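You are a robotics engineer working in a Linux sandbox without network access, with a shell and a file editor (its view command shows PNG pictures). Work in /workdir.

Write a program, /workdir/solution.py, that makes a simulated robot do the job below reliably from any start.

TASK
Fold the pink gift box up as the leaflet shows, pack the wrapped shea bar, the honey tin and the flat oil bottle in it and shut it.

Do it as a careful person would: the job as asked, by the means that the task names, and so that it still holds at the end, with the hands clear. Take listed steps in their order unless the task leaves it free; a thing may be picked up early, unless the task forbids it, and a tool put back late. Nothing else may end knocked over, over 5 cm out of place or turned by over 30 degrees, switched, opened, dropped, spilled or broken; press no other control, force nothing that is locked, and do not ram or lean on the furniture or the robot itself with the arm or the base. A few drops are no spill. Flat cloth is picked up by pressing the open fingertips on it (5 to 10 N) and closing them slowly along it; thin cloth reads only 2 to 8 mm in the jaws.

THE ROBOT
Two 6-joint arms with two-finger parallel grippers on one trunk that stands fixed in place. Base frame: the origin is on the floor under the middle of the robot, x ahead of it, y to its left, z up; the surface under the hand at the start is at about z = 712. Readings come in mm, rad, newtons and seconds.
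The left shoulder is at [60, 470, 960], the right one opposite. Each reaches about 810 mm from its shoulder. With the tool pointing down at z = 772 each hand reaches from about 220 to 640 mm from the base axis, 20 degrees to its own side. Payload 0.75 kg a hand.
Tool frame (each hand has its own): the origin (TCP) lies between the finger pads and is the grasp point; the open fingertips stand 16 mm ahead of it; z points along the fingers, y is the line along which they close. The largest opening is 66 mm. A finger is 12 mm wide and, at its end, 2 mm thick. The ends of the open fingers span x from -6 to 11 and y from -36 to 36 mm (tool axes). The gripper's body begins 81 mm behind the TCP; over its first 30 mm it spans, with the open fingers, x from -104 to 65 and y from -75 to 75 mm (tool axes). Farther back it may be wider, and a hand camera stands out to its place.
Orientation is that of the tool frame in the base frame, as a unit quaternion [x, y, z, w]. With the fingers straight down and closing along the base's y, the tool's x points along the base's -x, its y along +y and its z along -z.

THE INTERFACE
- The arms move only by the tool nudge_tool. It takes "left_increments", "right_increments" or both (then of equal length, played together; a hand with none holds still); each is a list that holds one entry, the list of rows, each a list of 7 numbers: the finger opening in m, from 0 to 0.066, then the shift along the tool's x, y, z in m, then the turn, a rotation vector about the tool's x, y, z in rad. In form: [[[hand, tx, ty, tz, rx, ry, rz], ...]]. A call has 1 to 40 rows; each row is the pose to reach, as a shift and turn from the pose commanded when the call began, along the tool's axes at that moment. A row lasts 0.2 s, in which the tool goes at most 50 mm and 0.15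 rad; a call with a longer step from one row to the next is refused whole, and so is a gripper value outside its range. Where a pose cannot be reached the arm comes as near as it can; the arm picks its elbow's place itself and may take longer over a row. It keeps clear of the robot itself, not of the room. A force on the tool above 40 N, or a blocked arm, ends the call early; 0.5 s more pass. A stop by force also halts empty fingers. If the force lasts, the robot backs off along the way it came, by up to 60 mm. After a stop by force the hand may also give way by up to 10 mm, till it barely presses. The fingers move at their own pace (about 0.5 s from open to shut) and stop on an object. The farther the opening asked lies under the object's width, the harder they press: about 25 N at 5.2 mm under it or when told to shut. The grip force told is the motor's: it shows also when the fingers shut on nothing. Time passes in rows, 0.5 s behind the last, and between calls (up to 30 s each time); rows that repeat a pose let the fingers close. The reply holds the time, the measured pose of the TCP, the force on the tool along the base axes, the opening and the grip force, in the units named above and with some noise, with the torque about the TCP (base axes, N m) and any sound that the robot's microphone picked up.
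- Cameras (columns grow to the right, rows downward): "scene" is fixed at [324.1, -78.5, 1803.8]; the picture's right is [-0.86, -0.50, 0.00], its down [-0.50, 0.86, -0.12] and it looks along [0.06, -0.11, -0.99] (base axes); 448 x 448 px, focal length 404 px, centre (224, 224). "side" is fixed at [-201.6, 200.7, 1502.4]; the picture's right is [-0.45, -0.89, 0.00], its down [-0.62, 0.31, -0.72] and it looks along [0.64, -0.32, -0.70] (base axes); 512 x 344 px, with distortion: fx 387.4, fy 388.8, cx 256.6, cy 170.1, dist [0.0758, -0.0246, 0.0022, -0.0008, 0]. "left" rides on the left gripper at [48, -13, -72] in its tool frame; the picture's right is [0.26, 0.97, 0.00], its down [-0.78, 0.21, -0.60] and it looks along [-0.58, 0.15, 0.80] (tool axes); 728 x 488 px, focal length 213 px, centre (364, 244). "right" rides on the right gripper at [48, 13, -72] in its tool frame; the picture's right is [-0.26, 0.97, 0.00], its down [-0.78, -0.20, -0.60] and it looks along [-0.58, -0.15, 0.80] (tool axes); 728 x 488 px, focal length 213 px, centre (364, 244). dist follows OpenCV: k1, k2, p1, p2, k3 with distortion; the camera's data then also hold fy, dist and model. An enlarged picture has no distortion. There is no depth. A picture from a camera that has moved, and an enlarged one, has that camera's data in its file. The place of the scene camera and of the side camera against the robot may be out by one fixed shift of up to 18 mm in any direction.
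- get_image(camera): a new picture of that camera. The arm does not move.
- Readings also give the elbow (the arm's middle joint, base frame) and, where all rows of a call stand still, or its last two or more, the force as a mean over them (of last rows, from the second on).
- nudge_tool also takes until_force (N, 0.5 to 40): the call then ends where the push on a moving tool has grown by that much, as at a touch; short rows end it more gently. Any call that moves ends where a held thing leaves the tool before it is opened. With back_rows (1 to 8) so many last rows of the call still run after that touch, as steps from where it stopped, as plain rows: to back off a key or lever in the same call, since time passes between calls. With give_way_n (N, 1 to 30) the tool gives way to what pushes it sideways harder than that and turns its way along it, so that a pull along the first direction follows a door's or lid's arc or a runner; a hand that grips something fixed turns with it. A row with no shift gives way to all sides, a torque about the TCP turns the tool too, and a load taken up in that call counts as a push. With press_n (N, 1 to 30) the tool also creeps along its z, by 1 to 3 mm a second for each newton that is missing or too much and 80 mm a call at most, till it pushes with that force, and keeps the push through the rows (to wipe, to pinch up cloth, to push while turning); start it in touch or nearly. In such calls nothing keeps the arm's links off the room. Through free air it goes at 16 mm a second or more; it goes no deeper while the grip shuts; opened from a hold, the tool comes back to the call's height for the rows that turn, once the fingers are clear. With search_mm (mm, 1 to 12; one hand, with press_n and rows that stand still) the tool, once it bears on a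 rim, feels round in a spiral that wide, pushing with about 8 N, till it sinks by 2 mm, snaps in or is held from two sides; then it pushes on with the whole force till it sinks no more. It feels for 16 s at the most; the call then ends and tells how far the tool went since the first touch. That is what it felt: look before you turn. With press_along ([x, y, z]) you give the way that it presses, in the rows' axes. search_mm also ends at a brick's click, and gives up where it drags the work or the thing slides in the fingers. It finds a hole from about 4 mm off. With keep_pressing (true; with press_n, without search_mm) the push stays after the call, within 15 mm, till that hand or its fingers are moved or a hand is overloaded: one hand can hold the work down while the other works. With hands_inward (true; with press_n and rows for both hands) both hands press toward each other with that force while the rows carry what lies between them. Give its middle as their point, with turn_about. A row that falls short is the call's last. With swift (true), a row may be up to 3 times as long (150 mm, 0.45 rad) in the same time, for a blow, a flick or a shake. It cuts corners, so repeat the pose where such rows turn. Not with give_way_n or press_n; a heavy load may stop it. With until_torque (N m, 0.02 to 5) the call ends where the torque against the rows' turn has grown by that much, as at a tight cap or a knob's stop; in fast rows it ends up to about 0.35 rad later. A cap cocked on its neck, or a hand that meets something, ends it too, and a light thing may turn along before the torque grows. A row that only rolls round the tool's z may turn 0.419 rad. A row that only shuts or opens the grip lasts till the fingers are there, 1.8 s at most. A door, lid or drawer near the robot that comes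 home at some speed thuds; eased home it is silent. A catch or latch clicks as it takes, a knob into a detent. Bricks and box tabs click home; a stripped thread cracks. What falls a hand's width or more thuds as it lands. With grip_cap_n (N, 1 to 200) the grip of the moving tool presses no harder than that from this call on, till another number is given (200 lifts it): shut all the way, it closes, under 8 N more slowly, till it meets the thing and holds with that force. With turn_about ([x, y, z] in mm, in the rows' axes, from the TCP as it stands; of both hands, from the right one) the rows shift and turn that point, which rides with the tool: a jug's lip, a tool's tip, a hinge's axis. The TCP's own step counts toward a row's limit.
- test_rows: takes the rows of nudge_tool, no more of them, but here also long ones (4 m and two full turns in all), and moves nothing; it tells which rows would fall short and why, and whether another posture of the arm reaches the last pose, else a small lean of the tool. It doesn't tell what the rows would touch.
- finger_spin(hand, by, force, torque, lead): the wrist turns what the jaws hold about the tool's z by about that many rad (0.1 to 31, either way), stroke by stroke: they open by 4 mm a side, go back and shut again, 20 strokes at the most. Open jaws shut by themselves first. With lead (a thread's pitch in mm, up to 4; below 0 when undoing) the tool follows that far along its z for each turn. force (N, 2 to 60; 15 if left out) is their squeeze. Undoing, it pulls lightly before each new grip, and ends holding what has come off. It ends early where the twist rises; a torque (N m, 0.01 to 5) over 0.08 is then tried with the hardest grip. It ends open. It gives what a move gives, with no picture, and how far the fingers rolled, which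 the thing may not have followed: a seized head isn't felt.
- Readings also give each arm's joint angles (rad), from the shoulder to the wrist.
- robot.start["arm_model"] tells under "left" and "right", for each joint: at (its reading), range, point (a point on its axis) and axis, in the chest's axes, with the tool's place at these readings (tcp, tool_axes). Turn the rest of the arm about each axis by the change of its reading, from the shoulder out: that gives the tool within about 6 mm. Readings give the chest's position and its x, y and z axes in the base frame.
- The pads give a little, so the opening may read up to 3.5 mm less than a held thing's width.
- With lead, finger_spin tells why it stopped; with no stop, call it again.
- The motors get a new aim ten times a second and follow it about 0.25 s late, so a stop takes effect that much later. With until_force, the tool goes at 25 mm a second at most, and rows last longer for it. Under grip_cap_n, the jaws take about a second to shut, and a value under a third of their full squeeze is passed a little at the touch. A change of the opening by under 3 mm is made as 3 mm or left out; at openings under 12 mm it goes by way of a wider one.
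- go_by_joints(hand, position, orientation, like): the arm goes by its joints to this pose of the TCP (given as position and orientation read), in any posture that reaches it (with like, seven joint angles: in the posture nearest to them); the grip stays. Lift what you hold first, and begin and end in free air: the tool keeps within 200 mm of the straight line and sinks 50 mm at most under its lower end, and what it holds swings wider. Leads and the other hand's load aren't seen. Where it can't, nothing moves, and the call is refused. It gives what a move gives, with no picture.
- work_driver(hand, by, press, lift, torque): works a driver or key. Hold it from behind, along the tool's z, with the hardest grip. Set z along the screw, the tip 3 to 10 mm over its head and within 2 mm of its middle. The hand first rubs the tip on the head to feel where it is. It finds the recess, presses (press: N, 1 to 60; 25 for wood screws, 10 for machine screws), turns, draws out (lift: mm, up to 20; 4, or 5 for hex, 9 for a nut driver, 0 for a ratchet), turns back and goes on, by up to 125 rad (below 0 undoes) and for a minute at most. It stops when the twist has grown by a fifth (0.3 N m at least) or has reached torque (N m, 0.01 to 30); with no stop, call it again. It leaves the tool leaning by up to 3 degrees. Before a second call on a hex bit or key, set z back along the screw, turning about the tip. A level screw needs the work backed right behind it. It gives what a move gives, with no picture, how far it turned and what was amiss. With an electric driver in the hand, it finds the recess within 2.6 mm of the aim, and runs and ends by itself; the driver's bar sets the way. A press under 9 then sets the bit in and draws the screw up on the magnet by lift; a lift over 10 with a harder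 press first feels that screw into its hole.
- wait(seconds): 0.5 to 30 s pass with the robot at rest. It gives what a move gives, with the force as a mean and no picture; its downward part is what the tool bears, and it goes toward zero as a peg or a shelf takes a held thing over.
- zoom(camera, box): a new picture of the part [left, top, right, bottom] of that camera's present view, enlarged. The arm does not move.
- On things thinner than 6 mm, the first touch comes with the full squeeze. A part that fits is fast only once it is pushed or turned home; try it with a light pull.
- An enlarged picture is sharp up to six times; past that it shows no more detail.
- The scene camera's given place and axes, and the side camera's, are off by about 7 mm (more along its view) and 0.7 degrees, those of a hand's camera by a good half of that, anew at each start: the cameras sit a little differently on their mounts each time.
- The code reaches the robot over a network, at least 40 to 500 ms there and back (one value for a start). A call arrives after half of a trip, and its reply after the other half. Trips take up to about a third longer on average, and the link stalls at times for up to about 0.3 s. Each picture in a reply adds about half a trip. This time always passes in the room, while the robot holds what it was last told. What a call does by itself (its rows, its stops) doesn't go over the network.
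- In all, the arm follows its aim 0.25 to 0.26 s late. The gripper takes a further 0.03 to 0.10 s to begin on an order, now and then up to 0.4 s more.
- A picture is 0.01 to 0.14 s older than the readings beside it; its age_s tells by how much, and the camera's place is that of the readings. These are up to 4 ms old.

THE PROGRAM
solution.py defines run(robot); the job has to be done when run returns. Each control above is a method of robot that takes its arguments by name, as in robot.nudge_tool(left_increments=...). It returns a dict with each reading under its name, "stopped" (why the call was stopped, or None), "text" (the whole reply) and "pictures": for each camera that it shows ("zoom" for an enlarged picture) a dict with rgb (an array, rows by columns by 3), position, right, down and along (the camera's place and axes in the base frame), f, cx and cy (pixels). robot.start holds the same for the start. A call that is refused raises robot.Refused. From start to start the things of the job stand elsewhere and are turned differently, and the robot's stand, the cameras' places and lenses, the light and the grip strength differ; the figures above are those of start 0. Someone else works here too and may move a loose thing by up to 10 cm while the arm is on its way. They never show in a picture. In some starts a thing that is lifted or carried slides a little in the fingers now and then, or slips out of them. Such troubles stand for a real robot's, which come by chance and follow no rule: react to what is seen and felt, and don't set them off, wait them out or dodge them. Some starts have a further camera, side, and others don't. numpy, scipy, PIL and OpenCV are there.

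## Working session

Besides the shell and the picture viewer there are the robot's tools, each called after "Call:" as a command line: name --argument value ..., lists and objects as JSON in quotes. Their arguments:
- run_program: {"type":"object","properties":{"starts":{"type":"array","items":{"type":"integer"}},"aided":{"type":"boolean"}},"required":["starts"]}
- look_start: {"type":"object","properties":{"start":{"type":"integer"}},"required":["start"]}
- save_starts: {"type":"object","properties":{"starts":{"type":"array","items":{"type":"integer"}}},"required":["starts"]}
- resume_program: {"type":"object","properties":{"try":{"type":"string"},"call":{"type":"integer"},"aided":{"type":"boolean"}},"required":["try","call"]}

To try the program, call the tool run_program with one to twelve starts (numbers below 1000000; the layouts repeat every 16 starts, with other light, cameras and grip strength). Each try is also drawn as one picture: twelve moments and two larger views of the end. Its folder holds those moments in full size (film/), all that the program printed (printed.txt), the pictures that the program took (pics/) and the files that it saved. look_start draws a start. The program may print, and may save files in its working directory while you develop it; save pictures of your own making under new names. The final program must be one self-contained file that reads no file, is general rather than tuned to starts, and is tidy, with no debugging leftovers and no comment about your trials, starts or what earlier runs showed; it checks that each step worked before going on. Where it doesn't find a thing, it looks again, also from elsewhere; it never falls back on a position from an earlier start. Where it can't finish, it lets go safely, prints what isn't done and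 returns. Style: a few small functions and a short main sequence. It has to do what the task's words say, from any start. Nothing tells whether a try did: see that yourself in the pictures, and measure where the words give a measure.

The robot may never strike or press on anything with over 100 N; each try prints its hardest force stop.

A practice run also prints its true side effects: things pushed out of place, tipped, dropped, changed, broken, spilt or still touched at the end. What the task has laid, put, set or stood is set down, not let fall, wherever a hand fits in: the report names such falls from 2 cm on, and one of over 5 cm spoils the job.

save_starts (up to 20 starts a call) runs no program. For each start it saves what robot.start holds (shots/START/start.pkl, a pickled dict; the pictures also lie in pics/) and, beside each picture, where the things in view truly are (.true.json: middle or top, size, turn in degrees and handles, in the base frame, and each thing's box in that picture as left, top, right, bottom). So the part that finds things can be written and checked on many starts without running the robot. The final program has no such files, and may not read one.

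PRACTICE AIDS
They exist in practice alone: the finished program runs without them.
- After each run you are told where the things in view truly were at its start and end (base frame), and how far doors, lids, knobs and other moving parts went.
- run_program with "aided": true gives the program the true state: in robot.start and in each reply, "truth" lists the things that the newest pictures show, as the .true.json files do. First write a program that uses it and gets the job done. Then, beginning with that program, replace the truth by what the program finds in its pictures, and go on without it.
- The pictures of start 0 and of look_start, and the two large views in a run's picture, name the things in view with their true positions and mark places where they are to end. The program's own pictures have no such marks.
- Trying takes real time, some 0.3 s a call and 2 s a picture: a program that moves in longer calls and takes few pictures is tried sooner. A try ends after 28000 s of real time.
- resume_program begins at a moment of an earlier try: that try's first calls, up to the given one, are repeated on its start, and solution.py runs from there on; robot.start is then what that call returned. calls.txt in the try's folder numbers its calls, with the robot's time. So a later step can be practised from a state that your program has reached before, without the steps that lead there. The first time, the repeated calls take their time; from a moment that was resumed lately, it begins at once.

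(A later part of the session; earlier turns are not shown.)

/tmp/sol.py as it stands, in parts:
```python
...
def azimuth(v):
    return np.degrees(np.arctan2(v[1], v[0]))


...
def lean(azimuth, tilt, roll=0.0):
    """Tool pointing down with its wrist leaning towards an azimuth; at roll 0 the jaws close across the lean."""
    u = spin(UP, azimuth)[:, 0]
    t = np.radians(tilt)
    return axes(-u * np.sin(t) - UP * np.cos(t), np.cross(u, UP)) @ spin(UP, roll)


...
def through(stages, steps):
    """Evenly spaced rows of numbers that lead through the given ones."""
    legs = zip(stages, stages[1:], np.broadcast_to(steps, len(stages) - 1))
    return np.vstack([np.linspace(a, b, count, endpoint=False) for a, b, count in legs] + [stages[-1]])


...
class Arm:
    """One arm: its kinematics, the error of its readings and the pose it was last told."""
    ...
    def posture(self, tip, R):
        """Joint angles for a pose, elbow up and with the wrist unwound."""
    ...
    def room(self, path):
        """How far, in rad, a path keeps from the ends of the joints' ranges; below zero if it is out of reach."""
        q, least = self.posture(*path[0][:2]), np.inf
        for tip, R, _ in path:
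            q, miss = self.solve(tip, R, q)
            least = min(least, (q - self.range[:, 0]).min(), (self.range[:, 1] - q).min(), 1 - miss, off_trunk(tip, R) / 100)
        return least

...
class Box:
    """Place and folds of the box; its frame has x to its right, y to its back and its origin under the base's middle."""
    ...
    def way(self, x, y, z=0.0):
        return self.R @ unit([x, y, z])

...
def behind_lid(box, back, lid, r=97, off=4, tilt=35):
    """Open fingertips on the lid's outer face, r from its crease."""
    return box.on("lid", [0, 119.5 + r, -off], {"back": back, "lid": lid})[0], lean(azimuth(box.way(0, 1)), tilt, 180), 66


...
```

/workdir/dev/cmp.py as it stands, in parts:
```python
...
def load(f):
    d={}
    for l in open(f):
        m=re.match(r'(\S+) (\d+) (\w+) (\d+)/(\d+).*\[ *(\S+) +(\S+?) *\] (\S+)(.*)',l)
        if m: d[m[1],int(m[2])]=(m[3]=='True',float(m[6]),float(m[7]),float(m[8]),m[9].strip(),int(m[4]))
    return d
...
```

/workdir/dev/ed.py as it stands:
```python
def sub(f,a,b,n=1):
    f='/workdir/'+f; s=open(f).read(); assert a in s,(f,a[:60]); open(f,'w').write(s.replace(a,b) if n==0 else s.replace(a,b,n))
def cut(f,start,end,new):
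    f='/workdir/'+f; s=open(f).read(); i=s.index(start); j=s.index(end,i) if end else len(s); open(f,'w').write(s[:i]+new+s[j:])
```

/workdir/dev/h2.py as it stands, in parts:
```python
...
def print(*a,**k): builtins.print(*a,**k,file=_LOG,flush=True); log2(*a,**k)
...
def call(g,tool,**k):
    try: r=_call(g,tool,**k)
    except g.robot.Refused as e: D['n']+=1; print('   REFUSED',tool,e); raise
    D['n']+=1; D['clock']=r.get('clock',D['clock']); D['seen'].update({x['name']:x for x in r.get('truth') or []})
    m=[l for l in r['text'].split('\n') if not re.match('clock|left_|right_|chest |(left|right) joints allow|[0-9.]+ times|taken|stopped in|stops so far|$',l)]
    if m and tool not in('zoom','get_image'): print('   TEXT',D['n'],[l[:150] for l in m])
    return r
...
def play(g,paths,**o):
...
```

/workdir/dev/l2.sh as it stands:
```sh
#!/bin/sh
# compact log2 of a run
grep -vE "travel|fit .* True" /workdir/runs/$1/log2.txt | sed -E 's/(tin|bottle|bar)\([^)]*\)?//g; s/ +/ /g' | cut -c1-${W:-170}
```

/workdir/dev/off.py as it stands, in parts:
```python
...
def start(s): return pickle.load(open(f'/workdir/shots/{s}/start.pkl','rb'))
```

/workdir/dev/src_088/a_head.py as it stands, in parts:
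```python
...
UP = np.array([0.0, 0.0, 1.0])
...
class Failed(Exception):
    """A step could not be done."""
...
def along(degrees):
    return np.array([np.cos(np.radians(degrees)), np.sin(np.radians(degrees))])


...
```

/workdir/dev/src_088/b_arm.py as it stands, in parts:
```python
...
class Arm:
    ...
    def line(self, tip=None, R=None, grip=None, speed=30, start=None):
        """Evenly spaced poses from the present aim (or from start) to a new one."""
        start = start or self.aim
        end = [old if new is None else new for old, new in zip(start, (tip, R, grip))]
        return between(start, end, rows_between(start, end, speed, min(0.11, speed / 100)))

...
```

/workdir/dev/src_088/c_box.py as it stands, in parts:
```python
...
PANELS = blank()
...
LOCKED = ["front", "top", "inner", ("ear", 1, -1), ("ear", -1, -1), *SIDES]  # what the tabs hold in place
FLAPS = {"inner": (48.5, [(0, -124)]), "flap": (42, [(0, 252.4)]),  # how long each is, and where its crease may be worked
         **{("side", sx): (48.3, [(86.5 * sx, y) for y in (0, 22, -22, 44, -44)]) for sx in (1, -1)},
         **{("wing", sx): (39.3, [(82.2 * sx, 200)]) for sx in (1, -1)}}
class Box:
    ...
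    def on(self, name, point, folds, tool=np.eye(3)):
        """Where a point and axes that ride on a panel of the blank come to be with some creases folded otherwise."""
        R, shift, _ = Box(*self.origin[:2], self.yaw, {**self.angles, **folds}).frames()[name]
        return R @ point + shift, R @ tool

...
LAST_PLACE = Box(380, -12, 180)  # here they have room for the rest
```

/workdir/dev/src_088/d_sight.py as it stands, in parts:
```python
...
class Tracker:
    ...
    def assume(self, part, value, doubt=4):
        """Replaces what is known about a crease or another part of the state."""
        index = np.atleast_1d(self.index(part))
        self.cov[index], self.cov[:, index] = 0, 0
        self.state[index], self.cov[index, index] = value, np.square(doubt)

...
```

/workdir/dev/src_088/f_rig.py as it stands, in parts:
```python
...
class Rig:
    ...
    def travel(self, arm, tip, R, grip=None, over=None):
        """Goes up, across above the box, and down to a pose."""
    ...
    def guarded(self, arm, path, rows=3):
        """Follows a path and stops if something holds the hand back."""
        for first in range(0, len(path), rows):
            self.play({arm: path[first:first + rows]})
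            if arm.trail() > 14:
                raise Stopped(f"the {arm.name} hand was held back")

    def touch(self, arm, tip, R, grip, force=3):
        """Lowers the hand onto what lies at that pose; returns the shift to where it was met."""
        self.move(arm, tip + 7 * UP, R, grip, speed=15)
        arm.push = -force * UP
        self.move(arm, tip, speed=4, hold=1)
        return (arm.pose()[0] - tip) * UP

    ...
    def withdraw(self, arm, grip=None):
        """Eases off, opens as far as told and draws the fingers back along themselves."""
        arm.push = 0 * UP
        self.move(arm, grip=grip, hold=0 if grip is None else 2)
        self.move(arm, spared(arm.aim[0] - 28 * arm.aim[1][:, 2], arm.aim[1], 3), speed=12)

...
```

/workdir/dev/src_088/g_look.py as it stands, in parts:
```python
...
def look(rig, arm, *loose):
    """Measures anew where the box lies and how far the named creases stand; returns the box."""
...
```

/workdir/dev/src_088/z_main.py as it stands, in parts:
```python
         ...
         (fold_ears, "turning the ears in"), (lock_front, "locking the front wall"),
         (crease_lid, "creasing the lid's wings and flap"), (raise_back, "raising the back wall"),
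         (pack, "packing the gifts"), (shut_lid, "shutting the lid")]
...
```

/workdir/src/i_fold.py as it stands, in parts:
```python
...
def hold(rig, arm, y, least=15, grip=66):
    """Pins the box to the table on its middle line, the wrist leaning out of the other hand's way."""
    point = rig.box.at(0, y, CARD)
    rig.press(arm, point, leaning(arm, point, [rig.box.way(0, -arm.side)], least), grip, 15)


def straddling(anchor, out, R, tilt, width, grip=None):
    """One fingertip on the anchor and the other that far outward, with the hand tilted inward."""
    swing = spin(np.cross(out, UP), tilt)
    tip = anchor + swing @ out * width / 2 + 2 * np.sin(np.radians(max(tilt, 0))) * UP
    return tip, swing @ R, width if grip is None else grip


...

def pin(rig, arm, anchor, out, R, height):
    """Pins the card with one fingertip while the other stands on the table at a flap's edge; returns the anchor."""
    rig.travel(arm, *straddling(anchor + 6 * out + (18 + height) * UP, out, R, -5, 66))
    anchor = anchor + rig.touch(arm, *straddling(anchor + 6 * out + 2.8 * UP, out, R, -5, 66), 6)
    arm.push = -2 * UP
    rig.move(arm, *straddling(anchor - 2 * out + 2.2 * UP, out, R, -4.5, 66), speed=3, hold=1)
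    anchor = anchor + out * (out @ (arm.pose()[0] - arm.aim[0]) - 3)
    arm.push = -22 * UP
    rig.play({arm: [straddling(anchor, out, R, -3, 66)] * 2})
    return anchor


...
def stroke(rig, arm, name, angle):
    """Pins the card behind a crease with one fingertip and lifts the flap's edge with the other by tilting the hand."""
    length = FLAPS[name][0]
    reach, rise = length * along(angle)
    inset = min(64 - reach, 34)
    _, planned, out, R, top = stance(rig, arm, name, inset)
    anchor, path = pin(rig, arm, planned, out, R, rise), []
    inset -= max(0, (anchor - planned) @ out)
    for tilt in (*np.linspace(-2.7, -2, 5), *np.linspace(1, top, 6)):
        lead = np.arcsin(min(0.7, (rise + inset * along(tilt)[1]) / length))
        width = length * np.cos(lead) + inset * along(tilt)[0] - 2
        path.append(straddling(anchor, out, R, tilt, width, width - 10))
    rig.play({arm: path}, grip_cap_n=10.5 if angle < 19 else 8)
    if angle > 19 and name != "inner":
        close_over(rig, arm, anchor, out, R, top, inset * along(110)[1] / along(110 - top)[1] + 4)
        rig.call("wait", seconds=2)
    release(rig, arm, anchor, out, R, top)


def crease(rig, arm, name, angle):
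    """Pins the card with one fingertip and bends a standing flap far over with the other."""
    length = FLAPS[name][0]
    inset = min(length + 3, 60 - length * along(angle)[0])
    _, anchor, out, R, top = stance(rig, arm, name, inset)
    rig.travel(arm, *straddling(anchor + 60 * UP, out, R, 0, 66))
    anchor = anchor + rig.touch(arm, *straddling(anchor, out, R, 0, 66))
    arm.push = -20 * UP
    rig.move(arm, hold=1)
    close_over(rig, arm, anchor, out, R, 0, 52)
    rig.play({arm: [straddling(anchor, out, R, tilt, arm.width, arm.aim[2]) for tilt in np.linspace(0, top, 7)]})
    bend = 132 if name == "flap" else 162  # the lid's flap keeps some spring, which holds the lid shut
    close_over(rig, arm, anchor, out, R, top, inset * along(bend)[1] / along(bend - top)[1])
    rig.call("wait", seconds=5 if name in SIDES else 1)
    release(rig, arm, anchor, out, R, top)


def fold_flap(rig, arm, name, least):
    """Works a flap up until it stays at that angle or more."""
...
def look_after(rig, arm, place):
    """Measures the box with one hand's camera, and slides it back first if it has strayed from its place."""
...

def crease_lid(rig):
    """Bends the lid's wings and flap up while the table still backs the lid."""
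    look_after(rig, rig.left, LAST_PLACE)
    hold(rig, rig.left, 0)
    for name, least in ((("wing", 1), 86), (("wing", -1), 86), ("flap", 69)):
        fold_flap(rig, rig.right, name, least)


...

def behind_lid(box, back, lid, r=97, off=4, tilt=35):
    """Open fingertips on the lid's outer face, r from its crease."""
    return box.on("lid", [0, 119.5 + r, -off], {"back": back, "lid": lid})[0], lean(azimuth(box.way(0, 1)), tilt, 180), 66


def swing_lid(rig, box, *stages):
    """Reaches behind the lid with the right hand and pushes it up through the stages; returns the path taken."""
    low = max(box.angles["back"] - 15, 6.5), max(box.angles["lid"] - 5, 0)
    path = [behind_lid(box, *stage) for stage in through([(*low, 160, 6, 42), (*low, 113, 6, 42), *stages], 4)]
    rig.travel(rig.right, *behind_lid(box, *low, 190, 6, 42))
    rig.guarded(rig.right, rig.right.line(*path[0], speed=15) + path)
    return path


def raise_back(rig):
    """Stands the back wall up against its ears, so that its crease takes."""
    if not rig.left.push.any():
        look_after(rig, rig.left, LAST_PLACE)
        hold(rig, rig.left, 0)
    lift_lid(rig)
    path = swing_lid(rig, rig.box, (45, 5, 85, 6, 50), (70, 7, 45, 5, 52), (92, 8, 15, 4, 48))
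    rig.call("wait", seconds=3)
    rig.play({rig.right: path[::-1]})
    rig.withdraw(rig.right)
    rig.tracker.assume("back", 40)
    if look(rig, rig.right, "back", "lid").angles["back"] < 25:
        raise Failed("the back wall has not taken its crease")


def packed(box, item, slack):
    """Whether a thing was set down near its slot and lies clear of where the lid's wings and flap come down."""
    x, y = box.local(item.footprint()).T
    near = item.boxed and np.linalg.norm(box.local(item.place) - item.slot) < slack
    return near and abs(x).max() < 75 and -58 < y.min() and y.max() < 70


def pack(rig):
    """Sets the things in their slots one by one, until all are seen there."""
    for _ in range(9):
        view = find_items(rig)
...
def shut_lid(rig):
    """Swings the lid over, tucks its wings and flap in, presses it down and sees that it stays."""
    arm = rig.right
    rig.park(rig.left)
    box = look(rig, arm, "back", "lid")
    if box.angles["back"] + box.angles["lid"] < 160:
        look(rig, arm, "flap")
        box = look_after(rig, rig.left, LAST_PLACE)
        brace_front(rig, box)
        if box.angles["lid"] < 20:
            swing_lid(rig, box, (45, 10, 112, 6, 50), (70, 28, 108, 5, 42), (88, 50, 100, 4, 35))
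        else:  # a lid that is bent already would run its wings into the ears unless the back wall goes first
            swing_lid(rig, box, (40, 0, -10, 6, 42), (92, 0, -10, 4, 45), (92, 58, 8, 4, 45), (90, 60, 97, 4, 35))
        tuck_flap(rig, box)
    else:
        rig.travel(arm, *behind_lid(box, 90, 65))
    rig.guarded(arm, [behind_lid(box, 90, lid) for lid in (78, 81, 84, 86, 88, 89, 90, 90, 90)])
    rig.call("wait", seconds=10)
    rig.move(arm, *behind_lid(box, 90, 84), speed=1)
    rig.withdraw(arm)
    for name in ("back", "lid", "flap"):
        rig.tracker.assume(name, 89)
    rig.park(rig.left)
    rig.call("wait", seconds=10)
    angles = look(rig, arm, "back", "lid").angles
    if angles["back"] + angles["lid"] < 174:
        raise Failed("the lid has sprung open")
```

```bash
cd /workdir; cat runs/095_start115/log.txt | cut -c1-220; W=190 dev/l2.sh 095_start115 | tail -45
```

```text
===== 9 shut_lid call 807 2166s real 1409s (374 -9 713 y-180 t0) LS=89 RS=89 LFE=90 RFE=90 LBE=85 RBE=85 FW=89 WT=87 IW=92 BW=42 FLAP=77 LW=90 RW=90
807 2183s look right BW LID (381 -11 y180) err [ 7.3 -2.4] 0.1 BW=43/42 LID=-2/0 RBE=79/85
812 2207s look right FLAP (381 -10 y180) err [ 7.7 -1.9] 0.1 FLAP=86/77 RBE=79/85
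819 2227s look left (380 -9 y180) err [ 6.6 -0.9] 0.0 FLAP=86/77 RBE=79/85
823 2257s swing_lid  (375 -11 714 y-180 t0) LS=89 RS=89 LFE=90 RFE=90 LBE=85 RBE=85 FW=89 WT=87 IW=92 BW=90 LID=47 FLAP=77 LW=90 RW=90
832 2278s tuck_flap  (374 -9 713 y180 t0) LS=89 RS=89 LFE=90 RFE=90 LBE=85 RBE=85 FW=89 WT=87 IW=92 BW=90 LID=79 FLAP=97 LW=89 RW=89
855 2325s look right BW LID (381 -10 y179) err [ 7.1 -1.4] -0.6 BW=89/90 LID=90/91 RBE=79/90 RW=83/89
===== end call 861 2338s real 1574s (374 -9 713 y180 t0) LS=89 RS=89 LFE=90 RFE=90 LBE=90 RBE=90 FW=89 WT=87 IW=92 BW=90 LID=91 FLAP=89 LW=89 RW=89
===== 9 shut_lid call 807 2166s real 1409s (374 -9 713 y-180 t0) LS=89 RS=89 LFE=90 RFE=90 LBE=85 RBE=85 FW=89 WT=87 IW=92 BW=42 FLAP=77 LW=90 RW=90
807 2183s look right BW LID (381 -11 y180) err [ 7.3 -2.4] 0.1 BW=43/42 LID=-2/0 RBE=79/85
812 2207s look right FLAP (381 -10 y180) err [ 7.7 -1.9] 0.1 FLAP=86/77 RBE=79/85
819 2227s look left (380 -9 y180) err [ 6.6 -0.9] 0.0 FLAP=86/77 RBE=79/85
823 L 2235s brace_front/shut_lid [ -0.3 -73.2 37.8] e [-0.3 -0.2 -0.2] F [-2 2 1] w 0.0 0N 
826 R 2249s guarded/swing_lid [ 0.4 255.9 94.2] e [ 0.4 -1.3 -1. ] F [-2 -1 2] w 65.9 0N 
827 R 2250s guarded/swing_lid [ -0.2 235.5 84.3] e [-0.2 -1.1 0.3] F [-2 0 1] w 65.9 0N 
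828 R 2252s guarded/swing_lid [ 0.3 205.9 86.4] e [ 0.3 -1.8 -0.7] F [ 0 -1 -3] w 65.9 0N 
829 R 2253s guarded/swing_lid [ -1.1 174.6 122.8] e [-1.1 0. -0.9] F [ 0 0 -3] w 65.9 0N LID=1
830 R 2255s guarded/swing_lid [ -2. 103.3 151.7] e [-2. 0. -1.4] F [-3 -2 0] w 65.9 0N (374 -11 713 y-180 t0) LID=4
831 R 2256s guarded/swing_lid [ -2.9 37.1 140.5] e [-2.9 1.2 -2. ] F [-2 -4 1] w 65.9 0N LID=25
832 R 2258s guarded/swing_lid [ -3.8 3.5 118.8] e [-3.8 1.8 -0.5] F [-2 -5 1] w 65.9 0N (375 -11 714 y-180 t0) BW=90 LID=47 
823 2257s swing_lid (375 -11 714 y-180 t0) LS=89 RS=89 LFE=90 RFE=90 LBE=85 RBE=85 FW=89 WT=87 IW=92 BW=90 LID=47 FLAP=77 LW=90 RW=90
833 R 2259s tuck_flap/shut_lid [ -3.6 -8.3 104. ] e [-3.6 0.3 -0.2] F [-2 -5 2] w 65.9 0N (375 -10 713 y-180 t0) LID=58
834 L 2261s tuck_flap/shut_lid [ -1.1 -87.1 55. ] e [-1.1 0.9 -0. ] F [ 2 -1 -3] w 0.0 0N (374 -10 713 y-180 t0) 
835 L 2262s tuck_flap/shut_lid [ -0.1 -97.9 91.7] e [-0.1 0.1 -0.3] F [ 2 -2 -2] w 0.0 0N 
836 R 2264s tuck_flap/shut_lid [ -3.6 -15.3 95. ] e [-3.6 -0.7 1. ] F [-2 -3 1] w 65.9 0N (374 -9 713 y180 t0) LID=64 
837 L 2266s tuck_flap/shut_lid [ -0.2 -74.4 88.5] e [-0.2 0.1 0.6] F [-2 2 1] w 0.0 0N 
838 L 2267s tuck_flap/shut_lid [ -0.5 -68.9 82.3] e [-0.5 -0.4 -0.4] F [-3 3 1] w 0.0 0N FLAP=79
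839 L 2269s tuck_flap/shut_lid [ -2.3 -62.5 81.6] e [-2.3 -2.3 -1.5] F [-3 4 2] w 0.0 0N LID=65 FLAP=91
840 L 2270s tuck_flap/shut_lid [ -3.5 -55.8 82.2] e [-3.5 -4. -1.4] F [-2 4 1] w 0.0 0N FLAP=104
841 L 2272s tuck_flap/shut_lid [ -3.7 -48.6 81.7] e [-3.7 -4.1 -3.1] F [-4 5 1] w 0.0 0N FLAP=122 LW=89
842 L 2273s tuck_flap/shut_lid [ -3.4 -52.4 74.8] e [-3.4 -5.1 -3.6] F [0 2 0] w 0.0 0N LID=69 FLAP=117
842 R 2273s tuck_flap/shut_lid [ -3.9 -19. 89.4] e [-3.9 -0.9 3.1] F [-2 -4 5] w 65.9 0N 
843 L 2274s tuck_flap/shut_lid [ -3.2 -55. 68.5] e [-3.2 -5.3 -3.5] F [0 2 0] w 0.0 0N LID=72 FLAP=114
843 R 2274s tuck_flap/shut_lid [ -3.8 -20.8 84.5] e [-3.8 -0.9 2.9] F [-2 -4 3] w 65.9 0N 
844 L 2276s tuck_flap/shut_lid [ -2.9 -56.5 61.8] e [-2.9 -4.4 -3.4] F [1 1 1] w 0.0 0N LID=75 FLAP=112
844 R 2276s tuck_flap/shut_lid [ -3.9 -22.5 79.7] e [-3.9 -0.9 3. ] F [-2 -4 3] w 65.9 0N 
845 L 2277s tuck_flap/shut_lid [ -2.4 -58.9 55.4] e [-2.4 -4.3 -2.9] F [1 2 0] w 0.0 0N LID=78 FLAP=108
845 R 2277s tuck_flap/shut_lid [ -3.8 -23.8 74.4] e [-3.8 -0.9 2.6] F [-2 -4 4] w 65.9 0N 
846 L 2279s tuck_flap/shut_lid [ 0. -99.5 68.5] e [0. 0.5 0.5] F [ 3 -3 -3] w 0.0 0N LID=79 FLAP=97 RW=89
832 2278s tuck_flap (374 -9 713 y180 t0) LS=89 RS=89 LFE=90 RFE=90 LBE=85 RBE=85 FW=89 WT=87 IW=92 BW=90 LID=79 FLAP=97 LW=89 RW=89
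847 R 2280s guarded/shut_lid [ -3.7 -26.7 64.4] e [-3.7 -2.3 0.9] F [-3 -3 1] w 65.9 0N LID=85 FLAP=94
848 R 2282s guarded/shut_lid [ -3.7 -26.9 56.3] e [-3.7 -1.6 1.2] F [-1 -3 3] w 65.9 0N LID=90 FLAP=90
849 R 2283s guarded/shut_lid [ -3.5 -26.8 54.8] e [-3.5 -1.4 1.4] F [-2 -2 3] w 65.9 0N LID=91 FLAP=89
851 R 2297s shut_lid/attempt [ 0. -25.3 61.8] e [ 0. -0.8 -1.8] F [ 2 3 -2] w 65.9 0N 
852 R 2298s withdraw/shut_lid [ 0.1 -25.2 61.9] e [ 0.1 -0.7 -1.7] F [ 3 4 -3] w 65.9 0N 
853 R 2300s withdraw/shut_lid [-1.1 -9.3 85.8] e [-1.1 -0.9 -0.6] F [ 4 3 -3] w 65.9 0N 
855 2325s look right BW LID (381 -10 y179) err [ 7.1 -1.4] -0.6 BW=89/90 LID=90/91 RBE=79/90 RW=83/89
===== end call 861 2338s real 1574s (374 -9 713 y180 t0) LS=89 RS=89 LFE=90 RFE=90 LBE=90 RBE=90 FW=89 WT=87 IW=92 BW=90 LID=91 FLAP=89 LW=89 RW=89
```

```bash
cd /workdir; for r in 090_start115 090_start110 090_start113; do sed -n '/===== 6/,/===== 8/p' runs/$r/log.txt | cut -c1-150; done
```

```text
===== 6 crease_lid call 509 1358s real 1180s (378 -10 714 y-179 t0) LS=89 RS=89 LFE=90 RFE=90 LBE=84 RBE=82 FW=89 WT=88 IW=91
509 1361s look left (384 -10 y181) err [ 6.3 -0.5] -0.3
511 1370s hold left 0 
515 1378s look right RW (385 -12 y181) err [ 6.6 -0.2] -0.3 RW=-1/0
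519 1397s stroke right RW 0 
528 1406s look right RW (385 -11 y181) err [ 6.6 -0.4] -0.1 RW=18/18
532 1425s stroke right RW 18 
541 1435s look right RW (386 -11 y181) err [ 8.4 -0.8] -0.1 RW=34/34
545 1460s stroke right RW 34 
556 1468s look right RW (384 -11 y181) err [ 7.  -1.2] 0.4 RW=58/59
560 1494s crease right RW 58 
574 1502s look right RW (385 -11 y181) err [ 7.1 -1.2] 0.3 RW=89/90
578 1522s look right LW (385 -10 y181) err [ 7.9 -1. ] 0.3 LW=1/0
583 1544s stroke right LW 1 
592 1557s look right LW (384 -11 y181) err [ 6.7 -1.8] 0.3 LW=10/8
596 1580s stroke right LW 10 
605 1594s look right LW (383 -11 y180) err [ 7.3 -1.8] -0.2 LW=26/24
609 1620s stroke right LW 26 
620 1633s look right LW (382 -11 y180) err [ 7.9 -1.8] -0.4 LW=55/56
624 1664s crease right LW 55 
639 1676s look right LW (382 -12 y180) err [ 7.9 -2. ] -0.4 LW=89/90
643 1701s look right FLAP (382 -10 y180) err [ 7.7 -0.2] -0.5 FLAP=-3/0
649 1728s stroke right FLAP 0 
659 1743s look right FLAP (383 -11 y180) err [ 8.2 -1.1] -0.5 FLAP=22/21
664 1776s stroke right FLAP 22 
677 1792s look right FLAP (383 -12 y180) err [ 8.1 -2.1] -0.4 FLAP=64/61
682 1823s crease right FLAP 64 
696 1839s look right FLAP (383 -12 y180) err [ 7.1 -2.3] -0.4 FLAP=80/77
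===== 7 raise_back call 701 1839s real 1619s (376 -10 713 y180 t0) LS=89 RS=89 LFE=90 RFE=90 LBE=83 RBE=82 FW=89 WT=88 IW=92 FLAP=77 LW=90 RW=89
701 1869s look right BW (383 -13 y180) err [ 7.8 -3.2] -0.3 BW=-0/0
707 1889s pinch_and_lead right  30 20 
713 1919s look right BW (383 -12 y180) err [ 8.  -2.3] -0.3 BW=19/19
719 1935s swing_lid  (376 -10 713 y180 t0) LS=89 RS=89 LFE=90 RFE=90 LBE=90 RBE=90 FW=89 WT=87 IW=92 BW=90 LID=6 FLAP=77 LW=90 RW=90
731 1963s look right BW LID (383 -10 y180) err [ 7.9 -0.9] -0.4 BW=42/43 LID=1/0
===== 8 pack call 736 1963s real 1713s (376 -10 713 y180 t0) LS=89 RS=89 LFE=90 RFE=90 LBE=85 RBE=85 FW=89 WT=87 IW=92 BW=43 FLAP=77 LW=90 RW=90
===== 6 crease_lid call 493 1242s real 1102s (383 -11 714 y-180 t0) LS=89 RS=89 LFE=90 RFE=90 LBE=84 RBE=82 FW=89 WT=87 IW=92
493 1245s look left (383 -10 y180) err [0.4 0. ] 0.5
495 1254s hold left 0 
499 1261s look right RW (383 -11 y180) err [ 0.9 -0.6] -0.0 RW=0/0
503 1279s stroke right RW 0 
512 1287s look right RW (384 -11 y180) err [ 1.4 -0.3] 0.0 RW=17/17
516 1306s stroke right RW 17 
525 1314s look right RW (384 -10 y180) err [1.2 0.2] 0.1 RW=34/35
529 1336s stroke right RW 34 
540 1346s look right RW (383 -10 y180) err [0.6 0.2] 0.1 RW=59/61
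544 1371s crease right RW 59 
558 1379s look right RW (383 -11 y180) err [ 0.  -0.3] 0.4 RW=87/89
562 1399s look right LW (383 -11 y180) err [ 0.4 -1.4] 0.5 LW=1/0
567 1420s stroke right LW 1 
576 1433s look right LW (381 -11 y180) err [-0.2 -0.7] 0.7 LW=9/9
580 1454s stroke right LW 9 
589 1467s look right LW (379 -11 y178) err [ 0.5 -0.7] 0.8 LW=29/28
593 1492s stroke right LW 29 
604 1505s look right LW (379 -11 y177) err [ 0.2 -0.6] 0.2 LW=58/57
608 1534s crease right LW 58 
623 1546s look right LW (379 -11 y177) err [ 0.3 -1. ] 0.1 LW=92/91
627 1558s look right FLAP (379 -11 y177) err [ 0.1 -0.1] 0.1 FLAP=-1/0
631 1577s stroke right FLAP 0 
640 1591s look right FLAP (379 -10 y177) err [0.4 1. ] 0.0 FLAP=18/19
645 1615s stroke right FLAP 18 
655 1627s look right FLAP (379 -11 y177) err [ 0.5 -0.4] 0.0 FLAP=38/35
659 1656s stroke right FLAP 38 
671 1668s look right FLAP (379 -12 y177) err [ 0.3 -1. ] 0.1 FLAP=63/60
675 1696s crease right FLAP 63 
688 1709s look right FLAP (379 -12 y177) err [ 0.5 -1.9] 0.0 FLAP=77/73
===== 7 raise_back call 693 1709s real 1543s (379 -11 713 y177 t0) LS=89 RS=89 LFE=90 RFE=90 LBE=83 RBE=82 FW=89 WT=86 IW=94 FLAP=73 LW=91 RW=88
693 1723s look right BW (379 -13 y177) err [ 1.  -2.7] 0.0 BW=-1/0
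698 1752s pinch_and_lead right  30 20 
705 1781s look right BW (380 -14 y177) err [ 1.6 -3.1] 0.2 BW=19/19
711 1797s swing_lid  (379 -11 713 y177 t0) LS=89 RS=89 LFE=90 RFE=90 LBE=90 RBE=90 FW=89 WT=86 IW=94 BW=90 LID=5 FLAP=73 LW=90 RW=88
723 1825s look right BW LID (380 -10 y177) err [1.5 0. ] 0.4 BW=40/42 LID=3/0
===== 8 pack call 728 1825s real 1639s (379 -11 713 y177 t0) LS=89 RS=89 LFE=90 RFE=90 LBE=85 RBE=85 FW=89 WT=85 IW=94 BW=42 FLAP=73 LW=90 RW=88
===== 6 crease_lid call 551 1328s real 1213s (381 -6 713 y180 t0) LS=89 RS=89 LFE=90 RFE=90 LBE=84 RBE=84 FW=89 WT=86 IW=93
551 1331s look left (382 -8 y180) err [ 1.5 -2.8] 0.3
553 1339s hold left 0 
557 1346s look right RW (382 -10 y180) err [ 0.6 -3.8] -0.3 RW=0/0
561 1363s stroke right RW 0 
570 1370s look right RW (382 -9 y180) err [ 0.7 -2.4] 0.0 RW=19/20
574 1391s stroke right RW 19 
585 1400s look right RW (382 -8 y180) err [ 0.8 -1.8] 0.3 RW=53/56
589 1423s crease right RW 53 
604 1431s look right RW (383 -9 y180) err [ 2.4 -3.4] 0.0 RW=92/92
608 1442s look right LW (382 -9 y180) err [ 1.9 -3.5] 0.4 LW=-1/0
612 1462s stroke right LW 0 
621 1474s look right LW (382 -9 y180) err [ 1.3 -3.9] 0.1 LW=5/6
625 1494s stroke right LW 5 
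634 1506s look right LW (380 -10 y179) err [ 1.7 -3.5] 0.7 LW=25/25
638 1531s stroke right LW 25 
650 1543s look right LW (380 -10 y179) err [ 1.6 -3.6] 0.5 LW=59/61
654 1570s crease right LW 59 
669 1583s look right LW (381 -10 y178) err [ 2.6 -3.6] 0.5 LW=91/91
673 1604s look right FLAP (380 -10 y179) err [ 1.5 -3.1] 0.5 FLAP=-2/0
679 1622s stroke right FLAP 0 
688 1635s look right FLAP (379 -10 y179) err [ 1.  -3.3] 0.6 FLAP=17/20
693 1653s stroke right FLAP 17 
702 1666s look right FLAP (380 -10 y179) err [ 1.4 -3.6] 0.6 FLAP=41/39
707 1691s stroke right FLAP 41 
718 1703s look right FLAP (381 -9 y179) err [ 2.2 -2.8] -0.3 FLAP=61/59
723 1728s crease right FLAP 61 
736 1741s look right FLAP (379 -11 y179) err [ 0.8 -4.5] -0.2 FLAP=77/75
===== 7 raise_back call 741 1741s real 1610s (379 -7 713 y179 t0) LS=89 RS=89 LFE=90 RFE=90 LBE=84 RBE=84 FW=89 WT=85 IW=94 FLAP=75 LW=90 RW=92
741 1768s look right BW (381 -12 y178) err [ 2.3 -5.3] -0.5 BW=-0/0
747 1787s pinch_and_lead right  30 20 
753 1813s look right BW (381 -11 y178) err [ 2.2 -4.7] -0.6 BW=17/18
759 1828s swing_lid  (379 -7 713 y179 t0) LS=89 RS=89 LFE=90 RFE=90 LBE=90 RBE=90 FW=89 WT=85 IW=94 BW=90 LID=5 FLAP=74 LW=90 RW=90
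771 1854s look right BW LID (381 -9 y179) err [ 2.2 -3.8] -0.4 BW=43/42 LID=-0/0
===== 8 pack call 776 1854s real 1699s (379 -6 713 y179 t0) LS=89 RS=89 LFE=90 RFE=90 LBE=85 RBE=85 FW=89 WT=85 IW=94 BW=42 FLAP=74 LW=90 RW=90
```

```bash
cd /workdir; cat src/d_sight.py
```

```text
# ---- Seeing the box --------------------------------------------------------------------------------------------------

def drawn(outlines, shape):
    """A mask of what the outlines cover."""
    mask = np.zeros(shape, np.uint8)
    for outline in outlines:
        cv2.fillPoly(mask, [np.round((np.clip(outline, -9999, 9999) - 0.5) * 8).astype(np.int32)], 1, shift=3)
    return mask


def sample(image, pixels):
    return map_coordinates(image, [pixels[..., 1] - 0.5, pixels[..., 0] - 0.5], order=1, mode="nearest")


def past_deck(eye, rays):
    """Whether rays from a camera go down clear of the robot's deck."""
    return rays[..., 0] * (eye[2] - DECK[1]) > np.minimum(rays[..., 2], 0) * (eye[0] - DECK[0])


class View:
    """A picture, the place of its camera, and which of its pixels show card (1), table (-1) or neither."""

    def __init__(self, picture, arm=None):
        self.rgb, self.f, self.centre = picture["rgb"], picture["f"], np.array([picture["cx"], picture["cy"]])
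        self.given = np.array(picture["position"], float), np.column_stack([picture[k] for k in ("right", "down", "along")])
        self.arm, self.reading = arm, arm and (arm.read, arm.q)
        logs = np.log(cv2.GaussianBlur(self.rgb.astype(np.float32), (0, 0), 0.7) + 8)
        red, blue = logs[..., 0] - logs[..., 1], logs[..., 2] - logs[..., 1]
        self.hue = np.dstack([red, blue])
        self.light, self.pink = logs[..., 0], np.minimum(red + blue, 1.3 * red)
        self.pink[(self.rgb[..., 0] > 252) & (self.rgb[..., 1] < 245) & (blue > -0.05)] += 0.12  # card in the sun
        self.place(np.zeros(6))
        rays = np.dstack([*np.indices(red.shape)[::-1] - self.centre[:, None, None], np.full(red.shape, self.f)])
        self.free = (1 - drawn([FINGERS] if arm else [], red.shape)) * past_deck(self.position, rays @ self.axes.T)
        card = (self.pink > 0.14) & (self.light > np.log(70))
        table = (self.pink < 0.1) & (blue < 0) & (self.light > np.log(100)) & (self.rgb[..., 1] < 250)
        self.evidence = (card.astype(np.float32) - table) * self.free
        slope = cv2.GaussianBlur(np.hypot(*np.gradient(logs[..., 1])), (0, 0), 1.2)
        self.lines = np.pad((np.minimum(10 * slope, 1) * self.free)[1:-1, 1:-1], 1)

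    def place(self, slack):
        """Puts the camera where the arm's calibration and a further small shift and turn say it is."""
        self.position, self.axes = self.given
        if self.arm:
            (p, R), (true_p, self.tool) = self.reading[0], self.arm.corrected(*self.reading)
            self.position = true_p + self.tool @ ((self.position - p) @ R + self.arm.error[12:15])
            self.axes = self.tool @ turn(self.arm.error[15:]) @ R.T @ self.axes
        self.position, self.axes = self.position + slack[:3], turn(slack[3:]) @ self.axes

    def project(self, points):
        ahead = (points - self.position) @ self.axes
        return self.centre + self.f * ahead[..., :2] / np.maximum(ahead[..., 2:], 5)

    def plan(self, image, middle, half, step, height):
        """An image as seen from straight above on a level plane; columns run along x and rows along y."""
        grid = np.arange(-half, half + step / 2, step)
        points = np.stack(np.broadcast_arrays(middle[0] + grid, middle[1] + grid[:, None], height), -1)
        pixels = (self.project(points) - 0.5).astype(np.float32)
        return cv2.remap(image, pixels[..., 0], pixels[..., 1], cv2.INTER_LINEAR)

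    def bare(self, spots, radius):
        """Whether the table around each spot is in the picture and has nothing but its own hue."""
        hues = np.array([self.plan(self.hue, spot, radius, 4, TABLE) for spot in spots])
        shown = [self.plan(np.float32(self.free), spot, radius + 12, 4, TABLE).all() for spot in spots]
        return ((abs(hues - np.median(hues, axis=(0, 1, 2))).max(3) > 0.16).mean((1, 2)) < 0.02) & shown

    def shadow(self, box):
        """The pixels that a box covers."""
        return drawn([self.project(face) for face in box.faces()], self.pink.shape)

    def mismatch(self, box):
        """The share of table seen where the panels around the base should be, and of card seen around the box."""
        covered = self.shadow(box)
        inside = self.evidence[covered > drawn([self.project(box.faces()[0])], covered.shape)]
        around = self.evidence[cv2.dilate(covered, np.ones((17, 17))) > cv2.dilate(covered, np.ones((5, 5)))]
        return (inside < 0).sum() / max(1, (inside > 0).sum()), (around > 0).sum() / max(1, around.size)

    def edges(self, pixels, normals, reach):
        """How far along each normal the card ends, and whether such an end was found."""
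        steps = np.arange(-reach - 3, reach + 3.1, 0.5)
        lines = pixels[:, None] + steps[:, None] * normals[:, None]
        pink, light, free = (sample(image, lines) for image in (self.pink, self.light, self.free))
        ends = (pink[:, :-12] > 0.14) & (pink[:, 12:] < 0.14) & (light[:, 12:] > light[:, :-12] - 0.6)
        slope = pink[:, 4:-8] - pink[:, 8:-4]
        merit = slope * ends * free[:, 12:] * free[:, :-12] / (1 + (steps[6:-6] / reach) ** 2 / 2)
        rows, best = np.arange(len(pixels)), np.clip(merit.argmax(1), 1, merit.shape[1] - 2)
        a, b, c = (slope[rows, best + k] for k in (-1, 0, 1))
        nudge = np.clip(0.25 * (a - c) / np.minimum(a - 2 * b + c, -1e-6), -0.5, 0.5)
        return steps[best + 6] + nudge, (merit[rows, best] > 0.05) & (best == merit.argmax(1))


class Tracker:
    """A Kalman filter over both arms' errors, a hand camera's slack, the box's place and folds, and the scene camera."""

    SLACK, PLACE, FOLDS, SCENE = slice(36, 42), slice(42, 45), slice(45, -6), slice(-6, None)

    def __init__(self, arms):
        self.state = np.zeros(51 + len(CREASES))
        self.parts = {arm: slice(18 * i, 18 * i + 18) for i, arm in enumerate(arms)}
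        for arm, part in self.parts.items():
            arm.error = self.state[part]
        arm_doubt = np.r_[np.radians([1, 1, 1, 2, 2, 2]), [4] * 3, [0.005] * 3, [4] * 3, [0.007] * 3]
        self.cov = np.diag(np.r_[arm_doubt, arm_doubt, [1] * 9, [0.3] * len(CREASES), [12] * 3, [0.012] * 3] ** 2)

    @property
    def box(self):
        return Box(*self.state[self.PLACE], dict(zip(CREASES, self.state[self.FOLDS])))

    def index(self, part):
        return np.arange(len(self.state))[45 + CREASES.index(part) if part in CREASES else part]

    def assume(self, part, value, doubt=4):
        """Replaces what is known about a crease or another part of the state."""
        index = np.atleast_1d(self.index(part))
        self.cov[index], self.cov[:, index] = 0, 0
        self.state[index], self.cov[index, index] = value, np.square(doubt)

    def place(self, view):
        view.place(self.state[self.SLACK if view.arm else self.SCENE])

    def search(self, view, yaws):
        """Finds the box anywhere on the table, at one of these turns."""
        middle, box, found = np.array([380, -60]), self.box, []
        seen = view.plan(view.evidence, middle, 600, 3, TABLE)
        for yaw in yaws:
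            faces = [(view.position + (face - view.position) * (TABLE - view.position[2]) / (face[:, 2:] - view.position[2]))
                     for face in Box(*box.origin[:2], yaw, box.angles).faces()]
            shape = drawn([(face - box.origin)[:, :2] / 3 + 110.5 for face in faces], (221, 221))
            _, score, _, at = cv2.minMaxLoc(cv2.matchTemplate(seen, shape.astype(np.float32), cv2.TM_CCORR))
            found.append((score, *(middle - 270 + 3 * np.array(at)), yaw))
        self.assume(self.PLACE, max(found)[1:], [20, 20, 4])

    def scan(self, views, names, expected):
        """Finds roughly how far the named creases are folded."""
        box, trust = self.box, 0 if "lid" in names else 12  # the lines printed on the lid look like edges

        def merit(angles):
            box.angles.update(zip(names, angles))
            rims = box.rims()
            card = sum(cv2.sumElems(view.evidence * view.shadow(box))[0] for view in views)
            lines = sum(sample(view.lines, view.project(rims)).sum() for view in views)
            return card + trust * lines - abs(angles - expected).sum()

        steps = np.arange(-30 * (names[0][0] == "ear"), {"inner": 127, "lid": 93}.get(names[-1], 115), 3.0 * len(names))
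        return max(product(steps, repeat=len(names)), key=merit)

    def outline(self, view):
        """Pixels of the box's outline, the outward normal at each, and how the state moves them along it."""
        box, rows, edge_on = self.box, [], []
        covered = view.shadow(box)
        for name, (R, shift, creases) in box.frames().items():
            facing = unit(view.position - shift) @ R[:, 2]
            points = RIMS[name][:, :3] @ R.T + shift + np.sign(facing) * CARD / 2 * R[:, 2]
            edge_on += [view.project(points)] * int(abs(facing) < 0.12)
            out = RIMS[name][:, 3:] @ R.T
            across = np.cross(np.cross(out, R[:, 2]), points - view.position)
            across *= (np.sign((across * out).sum(1)) / np.linalg.norm(across @ view.axes[:, :2], axis=1))[:, None]
            depth = (points - view.position) @ view.axes[:, 2]
            pull = across * view.f / np.maximum(depth, 5)[:, None]
            J = np.zeros((len(points), len(self.state)))
            J[:, self.SLACK if view.arm else self.SCENE] = -np.c_[pull, np.cross(points - view.position, pull)]
            J[:, self.PLACE] = np.c_[pull[:, :2], np.radians(np.cross(points - box.origin, pull)[:, 2])]
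            for crease, (point, axis) in creases.items():
                J[:, self.index(crease)] = np.radians(np.cross(points - point, pull) @ axis)
            rows.append((view.project(points), across @ view.axes[:, :2], J, np.linalg.norm(pull, axis=1), depth))
        pixels, normals, J, scale, depth = map(np.concatenate, zip(*rows))
        if view.arm:
            J[:, self.parts[view.arm]] = J[:, self.SLACK] @ np.c_[
                view.arm.effect(view.reading[1], view.position), np.kron(np.eye(2), view.tool)]
        keep = (depth > 30) & (pixels > 4).all(1) & (pixels < np.array(covered.shape[::-1]) - 4).all(1)
        keep &= sample(view.free, pixels) > sample(cv2.dilate(drawn(edge_on, covered.shape), np.ones((7, 7))), pixels)
        for beyond in (2 + 2.5 * scale, 4 + 4 * scale):
            keep &= sample(covered, pixels + beyond[:, None] * normals) == 0
        return pixels[keep], normals[keep], J[keep], scale[keep]

    def misfit(self, view, reach):
        """How far the card's edges lie from the outline, how much each counts, and how the state moves them."""
        self.place(view)
        pixels, normals, J, scale = self.outline(view)
        misses, found = view.edges(pixels, normals, reach)
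        return misses, found / (1 + (5 * misses / reach) ** 2) / (max(reach / 4, 1) ** 2 + scale ** 2), J

    def fit(self, views, loose=()):
        """Fits the state to the card's edges; keeps the result and returns True if the pictures bear it out."""
        self.assume(self.SLACK, 0, np.repeat([0.5, 0.002], 3))
        before, prior, known = self.state.copy(), self.state.copy(), np.linalg.inv(self.cov)
        folds = [self.index(name) for name in loose]
        for reach in (30, 20, 20, 12, 9, 8, 5, 4, 3, 3):
            if loose and reach == 9:
                self.state[folds] = prior[folds] = self.scan(views, loose, before[folds])
            misses, weights, J = map(np.concatenate, zip(*[self.misfit(view, reach) for view in views]))
            if reach > 9:
                weights *= ~J[:, folds].any(1)
            information = known + J.T @ (J * weights[:, None])
            self.state += np.linalg.solve(information, J.T @ (weights * misses) + known @ (prior - self.state))
        holes, spill = np.max([view.mismatch(self.box) for view in views], axis=0)
        surprise = (self.state - prior) @ known @ (self.state - prior)
        if ((weights > 0) & (abs(misses) < 1.5)).sum() > 40 and holes < 0.25 and spill < 0.2 and surprise < 60:
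            self.cov = np.linalg.inv(information)
            return True
        self.state[:] = before
        for view in views:
            self.place(view)
        return False

    def loosen(self, loose):
        """Allows for what the hands may have done to the box since it was last seen."""
        self.assume(self.PLACE, self.state[self.PLACE], np.maximum(self.cov.diagonal()[self.PLACE] ** 0.5, [12, 12, 4]))
        angles = self.box.angles
        firm = LOCKED if angles["front"] > 85 else ()
        for name, angle in angles.items():
            self.assume(name, angle, 4 if name in loose else 0.2 if name in firm else 1 if abs(angle) < 5 else 2)

    def update(self, views, loose=()):
        """Fits the box where it was, or else wherever the pictures show it."""
        if self.fit(views, loose):
            return True
        place = self.state[self.PLACE].copy()
        self.search(views[0], place[2] + np.arange(-48, 49, 4))
        if self.fit(views, loose):
            return True
        self.assume(self.PLACE, place, [12, 12, 4])
        return False
```

```bash
cd /workdir; cat src/*.py > /tmp/sol.py; cat > /tmp/t1.py <<'E'
import sys,pickle; sys.path.insert(0,'/tmp')
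from sol import *
np.set_printoptions(precision=2,suppress=True)
for run in ('090_start115','090_start110'):
    st=pickle.load(open(f'/workdir/runs/{run}/start.pkl','rb'))
    arm=Arm('right',st); print(arm.range.T)
    for bx in (Box(380,-12,180),Box(360,-30,170),Box(400,10,190),Box(360,10,190)):
        for name,stages in (('raise',[(0,0,195,-6,42),(0,0,166,-1.5,42),(6,4,163,0,42),(16,7,150,3,45),(30,7,120,6,48),(45,5,85,6,50),(70,7,45,5,52),(92,8,15,4,48)]),
                ('shut',[(10,0,190,6,42),(10,0,113,6,42),(45,10,112,6,50),(70,28,108,5,42),(88,50,100,4,35),(90,90,97,4,35)])):
            out=[]
            for roll in (90,180,270):
                path=[(behind_lid(bx,*s)[0],lean(azimuth(bx.way(0,1)),s[4],roll),0) for s in through(stages,4)]
                out.append(arm.room(path))
            print(name,np.array(out), arm.posture(*path[0][:2]))
print(lean(-90,42,180), lean(-90,42,90))
E
python3 /tmp/t1.py
```

```text
[[-3.01 -1.78  0.22 -3.01  0.22 -3.01]
 [ 3.01  1.18  3.07  3.01  2.16  3.01]]
raise [0.44 0.43 0.43] [-0.    0.64  2.2   1.25  0.78  2.01]
shut [ 0.34  0.32 -0.4 ] [0.02 0.54 2.22 1.19 0.8  2.12]
raise [ 0.34  0.34 -0.01] [-0.05  0.57  2.55  1.68  0.73  1.59]
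shut [ 0.15  0.14 -0.54] [-0.02  0.44  2.58  1.59  0.72  1.76]
raise [0.38 0.38 0.39] [0.07 0.78 1.78 0.96 0.95 2.3 ]
shut [ 0.28  0.29 -0.33] [0.08 0.7  1.81 0.94 0.97 2.37]
raise [0.45 0.44 0.46] [0.07 0.72 1.95 1.03 0.89 2.19]
shut [ 0.36  0.37 -0.31] [0.09 0.63 1.98 1.   0.91 2.27]
[[-3.01 -1.78  0.22 -3.01  0.22 -3.01]
 [ 3.01  1.18  3.07  3.01  2.16  3.01]]
raise [0.44 0.44 0.43] [-0.    0.64  2.2   1.25  0.78  2.01]
shut [ 0.33  0.32 -0.4 ] [0.02 0.54 2.22 1.19 0.8  2.12]
raise [ 0.34  0.34 -0.01] [-0.05  0.57  2.55  1.68  0.73  1.59]
shut [ 0.15  0.14 -0.54] [-0.02  0.44  2.58  1.59  0.72  1.76]
raise [0.38 0.38 0.39] [0.07 0.78 1.78 0.96 0.95 2.3 ]
shut [ 0.28  0.29 -0.33] [0.08 0.7  1.8  0.94 0.97 2.37]
raise [0.44 0.44 0.45] [0.07 0.72 1.95 1.03 0.89 2.19]
shut [ 0.36  0.37 -0.31] [0.09 0.63 1.98 1.   0.91 2.26]
[[-0.    1.   -0.  ]
 [ 0.74  0.    0.67]
 [ 0.67  0.   -0.74]] [[-1.   -0.   -0.  ]
 [-0.    0.74  0.67]
 [-0.    0.67 -0.74]]
```

```bash
cd /workdir; cp -r src dev/src_095; cat > /tmp/e.py <<'E'
import sys; sys.path.insert(0,'dev')
from ed import *
f='src/i_fold.py'
sub(f,'''def pin(rig, arm, anchor, out, R, height):
    """Pins the card with one fingertip while the other stands on the table at a flap's edge; returns the anchor."""
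    rig.travel(arm, *straddling(anchor + 6 * out + (18 + height) * UP, out, R, -5, 66))
    anchor = anchor + rig.touch(arm, *straddling(anchor + 6 * out + 2.8 * UP, out, R, -5, 66), 6)
''','''def alight(rig, arm, name, anchor, out, R, tilt, force):
    """Lowers open jaws over a flap onto the card, taking a sprung lid down along its arc; returns the shift as touch does."""
    box = rig.box
    sprung = box.angles["back"] + box.angles["lid"] if PANELS[name][0] == "lid" else 0
    arc = [box.on("back", (anchor - box.origin) @ box.R, {"back": angle})[0] for angle in np.arange(5, sprung + 5, 5)]
    path = [straddling(point + 3 * UP, out, R, tilt, 66) for point in arc[::-1]]
    tip, R, grip = straddling(anchor, out, R, tilt, 66)
    rig.travel(arm, (path[0][0] if path else tip) + (15 + FLAPS[name][0] * along(box.angles[name])[1]) * UP, R, grip)
    if path:
        rig.play({arm: arm.line(*path[0], speed=15) + path})
    return rig.touch(arm, tip, R, grip, force + 3 * (sprung > 10))


def pin(rig, arm, name, anchor, out, R):
    """Pins the card with one fingertip while the other stands on the table at a flap's edge; returns the anchor."""
    anchor = anchor + alight(rig, arm, name, anchor + 6 * out + 2.8 * UP, out, R, -5, 6)
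''')
sub(f,"pin(rig, arm, planned, out, R, rise), []","pin(rig, arm, name, planned, out, R), []")
sub(f,'''    rig.travel(arm, *straddling(anchor + 60 * UP, out, R, 0, 66))
    anchor = anchor + rig.touch(arm, *straddling(anchor, out, R, 0, 66))
''','''    anchor = anchor + alight(rig, arm, name, anchor, out, R, 0, 3)
''')
cut(f,'def crease_lid(rig):','def packed(','''def behind_lid(box, back, lid, r=97, off=4, tilt=35):
    """Shut fingertips on the lid's outer face, r from its crease."""
    return box.on("lid", [0, 119.5 + r, -off], {"back": back, "lid": lid})[0], lean(azimuth(box.way(0, 1)), tilt, 90), 0


def swing_lid(rig, box, *stages):
    """Reaches behind the lid with the right hand and pushes it up through the stages; returns the path taken."""
    path = [behind_lid(box, *stage) for stage in through(stages, 4)]
    rig.travel(rig.right, *path[0])
    rig.guarded(rig.right, path)
    return path


def raise_back(rig):
    """Tips the flap's edge off the table, gets under the lid there and stands the back wall up, so that its crease takes."""
    arm = rig.right
    look_after(rig, rig.left, LAST_PLACE)
    hold(rig, rig.left, 0)
    fold_flap(rig, arm, "flap", 14)
    path = swing_lid(rig, rig.box, (0, 0, 195, -12, 42), (0, 0, 182, -2, 42), (0, 0, 165, -2, 42), (6, 4, 163, 0, 42),
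                     (16, 7, 150, 3, 45), (30, 7, 120, 6, 48), (45, 5, 85, 6, 50), (70, 7, 45, 5, 52), (92, 8, 15, 4, 48))
    rig.call("wait", seconds=3)
    rig.play({arm: path[:15:-1]})
    rig.withdraw(arm)
    rig.tracker.assume("back", 40)
    if look(rig, arm, "back", "lid").angles["back"] < 25:
        raise Failed("the back wall has not taken its crease")


def crease_lid(rig):
    """Bends the lid's wings and flap in, with the lid pressed back onto the table for it."""
    if not rig.left.push.any():
        look_after(rig, rig.left, LAST_PLACE)
        hold(rig, rig.left, 0)
    for name, least in ((("wing", 1), 86), (("wing", -1), 86), ("flap", 69)):
        fold_flap(rig, rig.right, name, least)


''')
sub(f,'''        if box.angles["lid"] < 20:
            swing_lid(rig, box, (45, 10, 112, 6, 50), (70, 28, 108, 5, 42), (88, 50, 100, 4, 35))
        else:  # a lid that is bent already would run its wings into the ears unless the back wall goes first
            swing_lid(rig, box, (40, 0, -10, 6, 42), (92, 0, -10, 4, 45), (92, 58, 8, 4, 45), (90, 60, 97, 4, 35))
''','''        low = max(box.angles["back"] - 15, 6.5), max(box.angles["lid"] - 5, 0)
        stages = (45, 10, 112, 6, 50), (70, 28, 108, 5, 42), (88, 50, 100, 4, 35)
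        if box.angles["lid"] > 20:  # a lid that is bent already would run its wings into the ears unless the back wall goes first
            stages = (40, 0, -10, 6, 42), (92, 0, -10, 4, 45), (92, 58, 8, 4, 45), (90, 60, 97, 4, 35)
        swing_lid(rig, box, (*low, 190, 6, 42), (*low, 113, 6, 42), *stages)
''')
f='src/z_main.py'
sub(f,'''(crease_lid, "creasing the lid's wings and flap"), (raise_back, "raising the back wall"),''','''(raise_back, "raising the back wall"), (crease_lid, "bending the lid's wings and flap in"),''')
f='src/d_sight.py'
sub(f,'''            self.assume(name, angle, 4 if name in loose else 0.2 if name in firm else 1 if abs(angle) < 5 else 2)
''','''            self.assume(name, angle, 4 if name in (*loose, *sprung) else 0.2 if name in firm else 1 if abs(angle) < 5 else 2)
''')
sub(f,'''        firm = LOCKED if angles["front"] > 85 else ()
''','''        firm, sprung = LOCKED if angles["front"] > 85 else (), ("back", "lid") if angles["back"] > 10 else ()
''')
E
python3 /tmp/e.py; dev/b2.sh "frm=('090_start115',509),step=6,until=9,tries=2"
```

```text
(no output)
```

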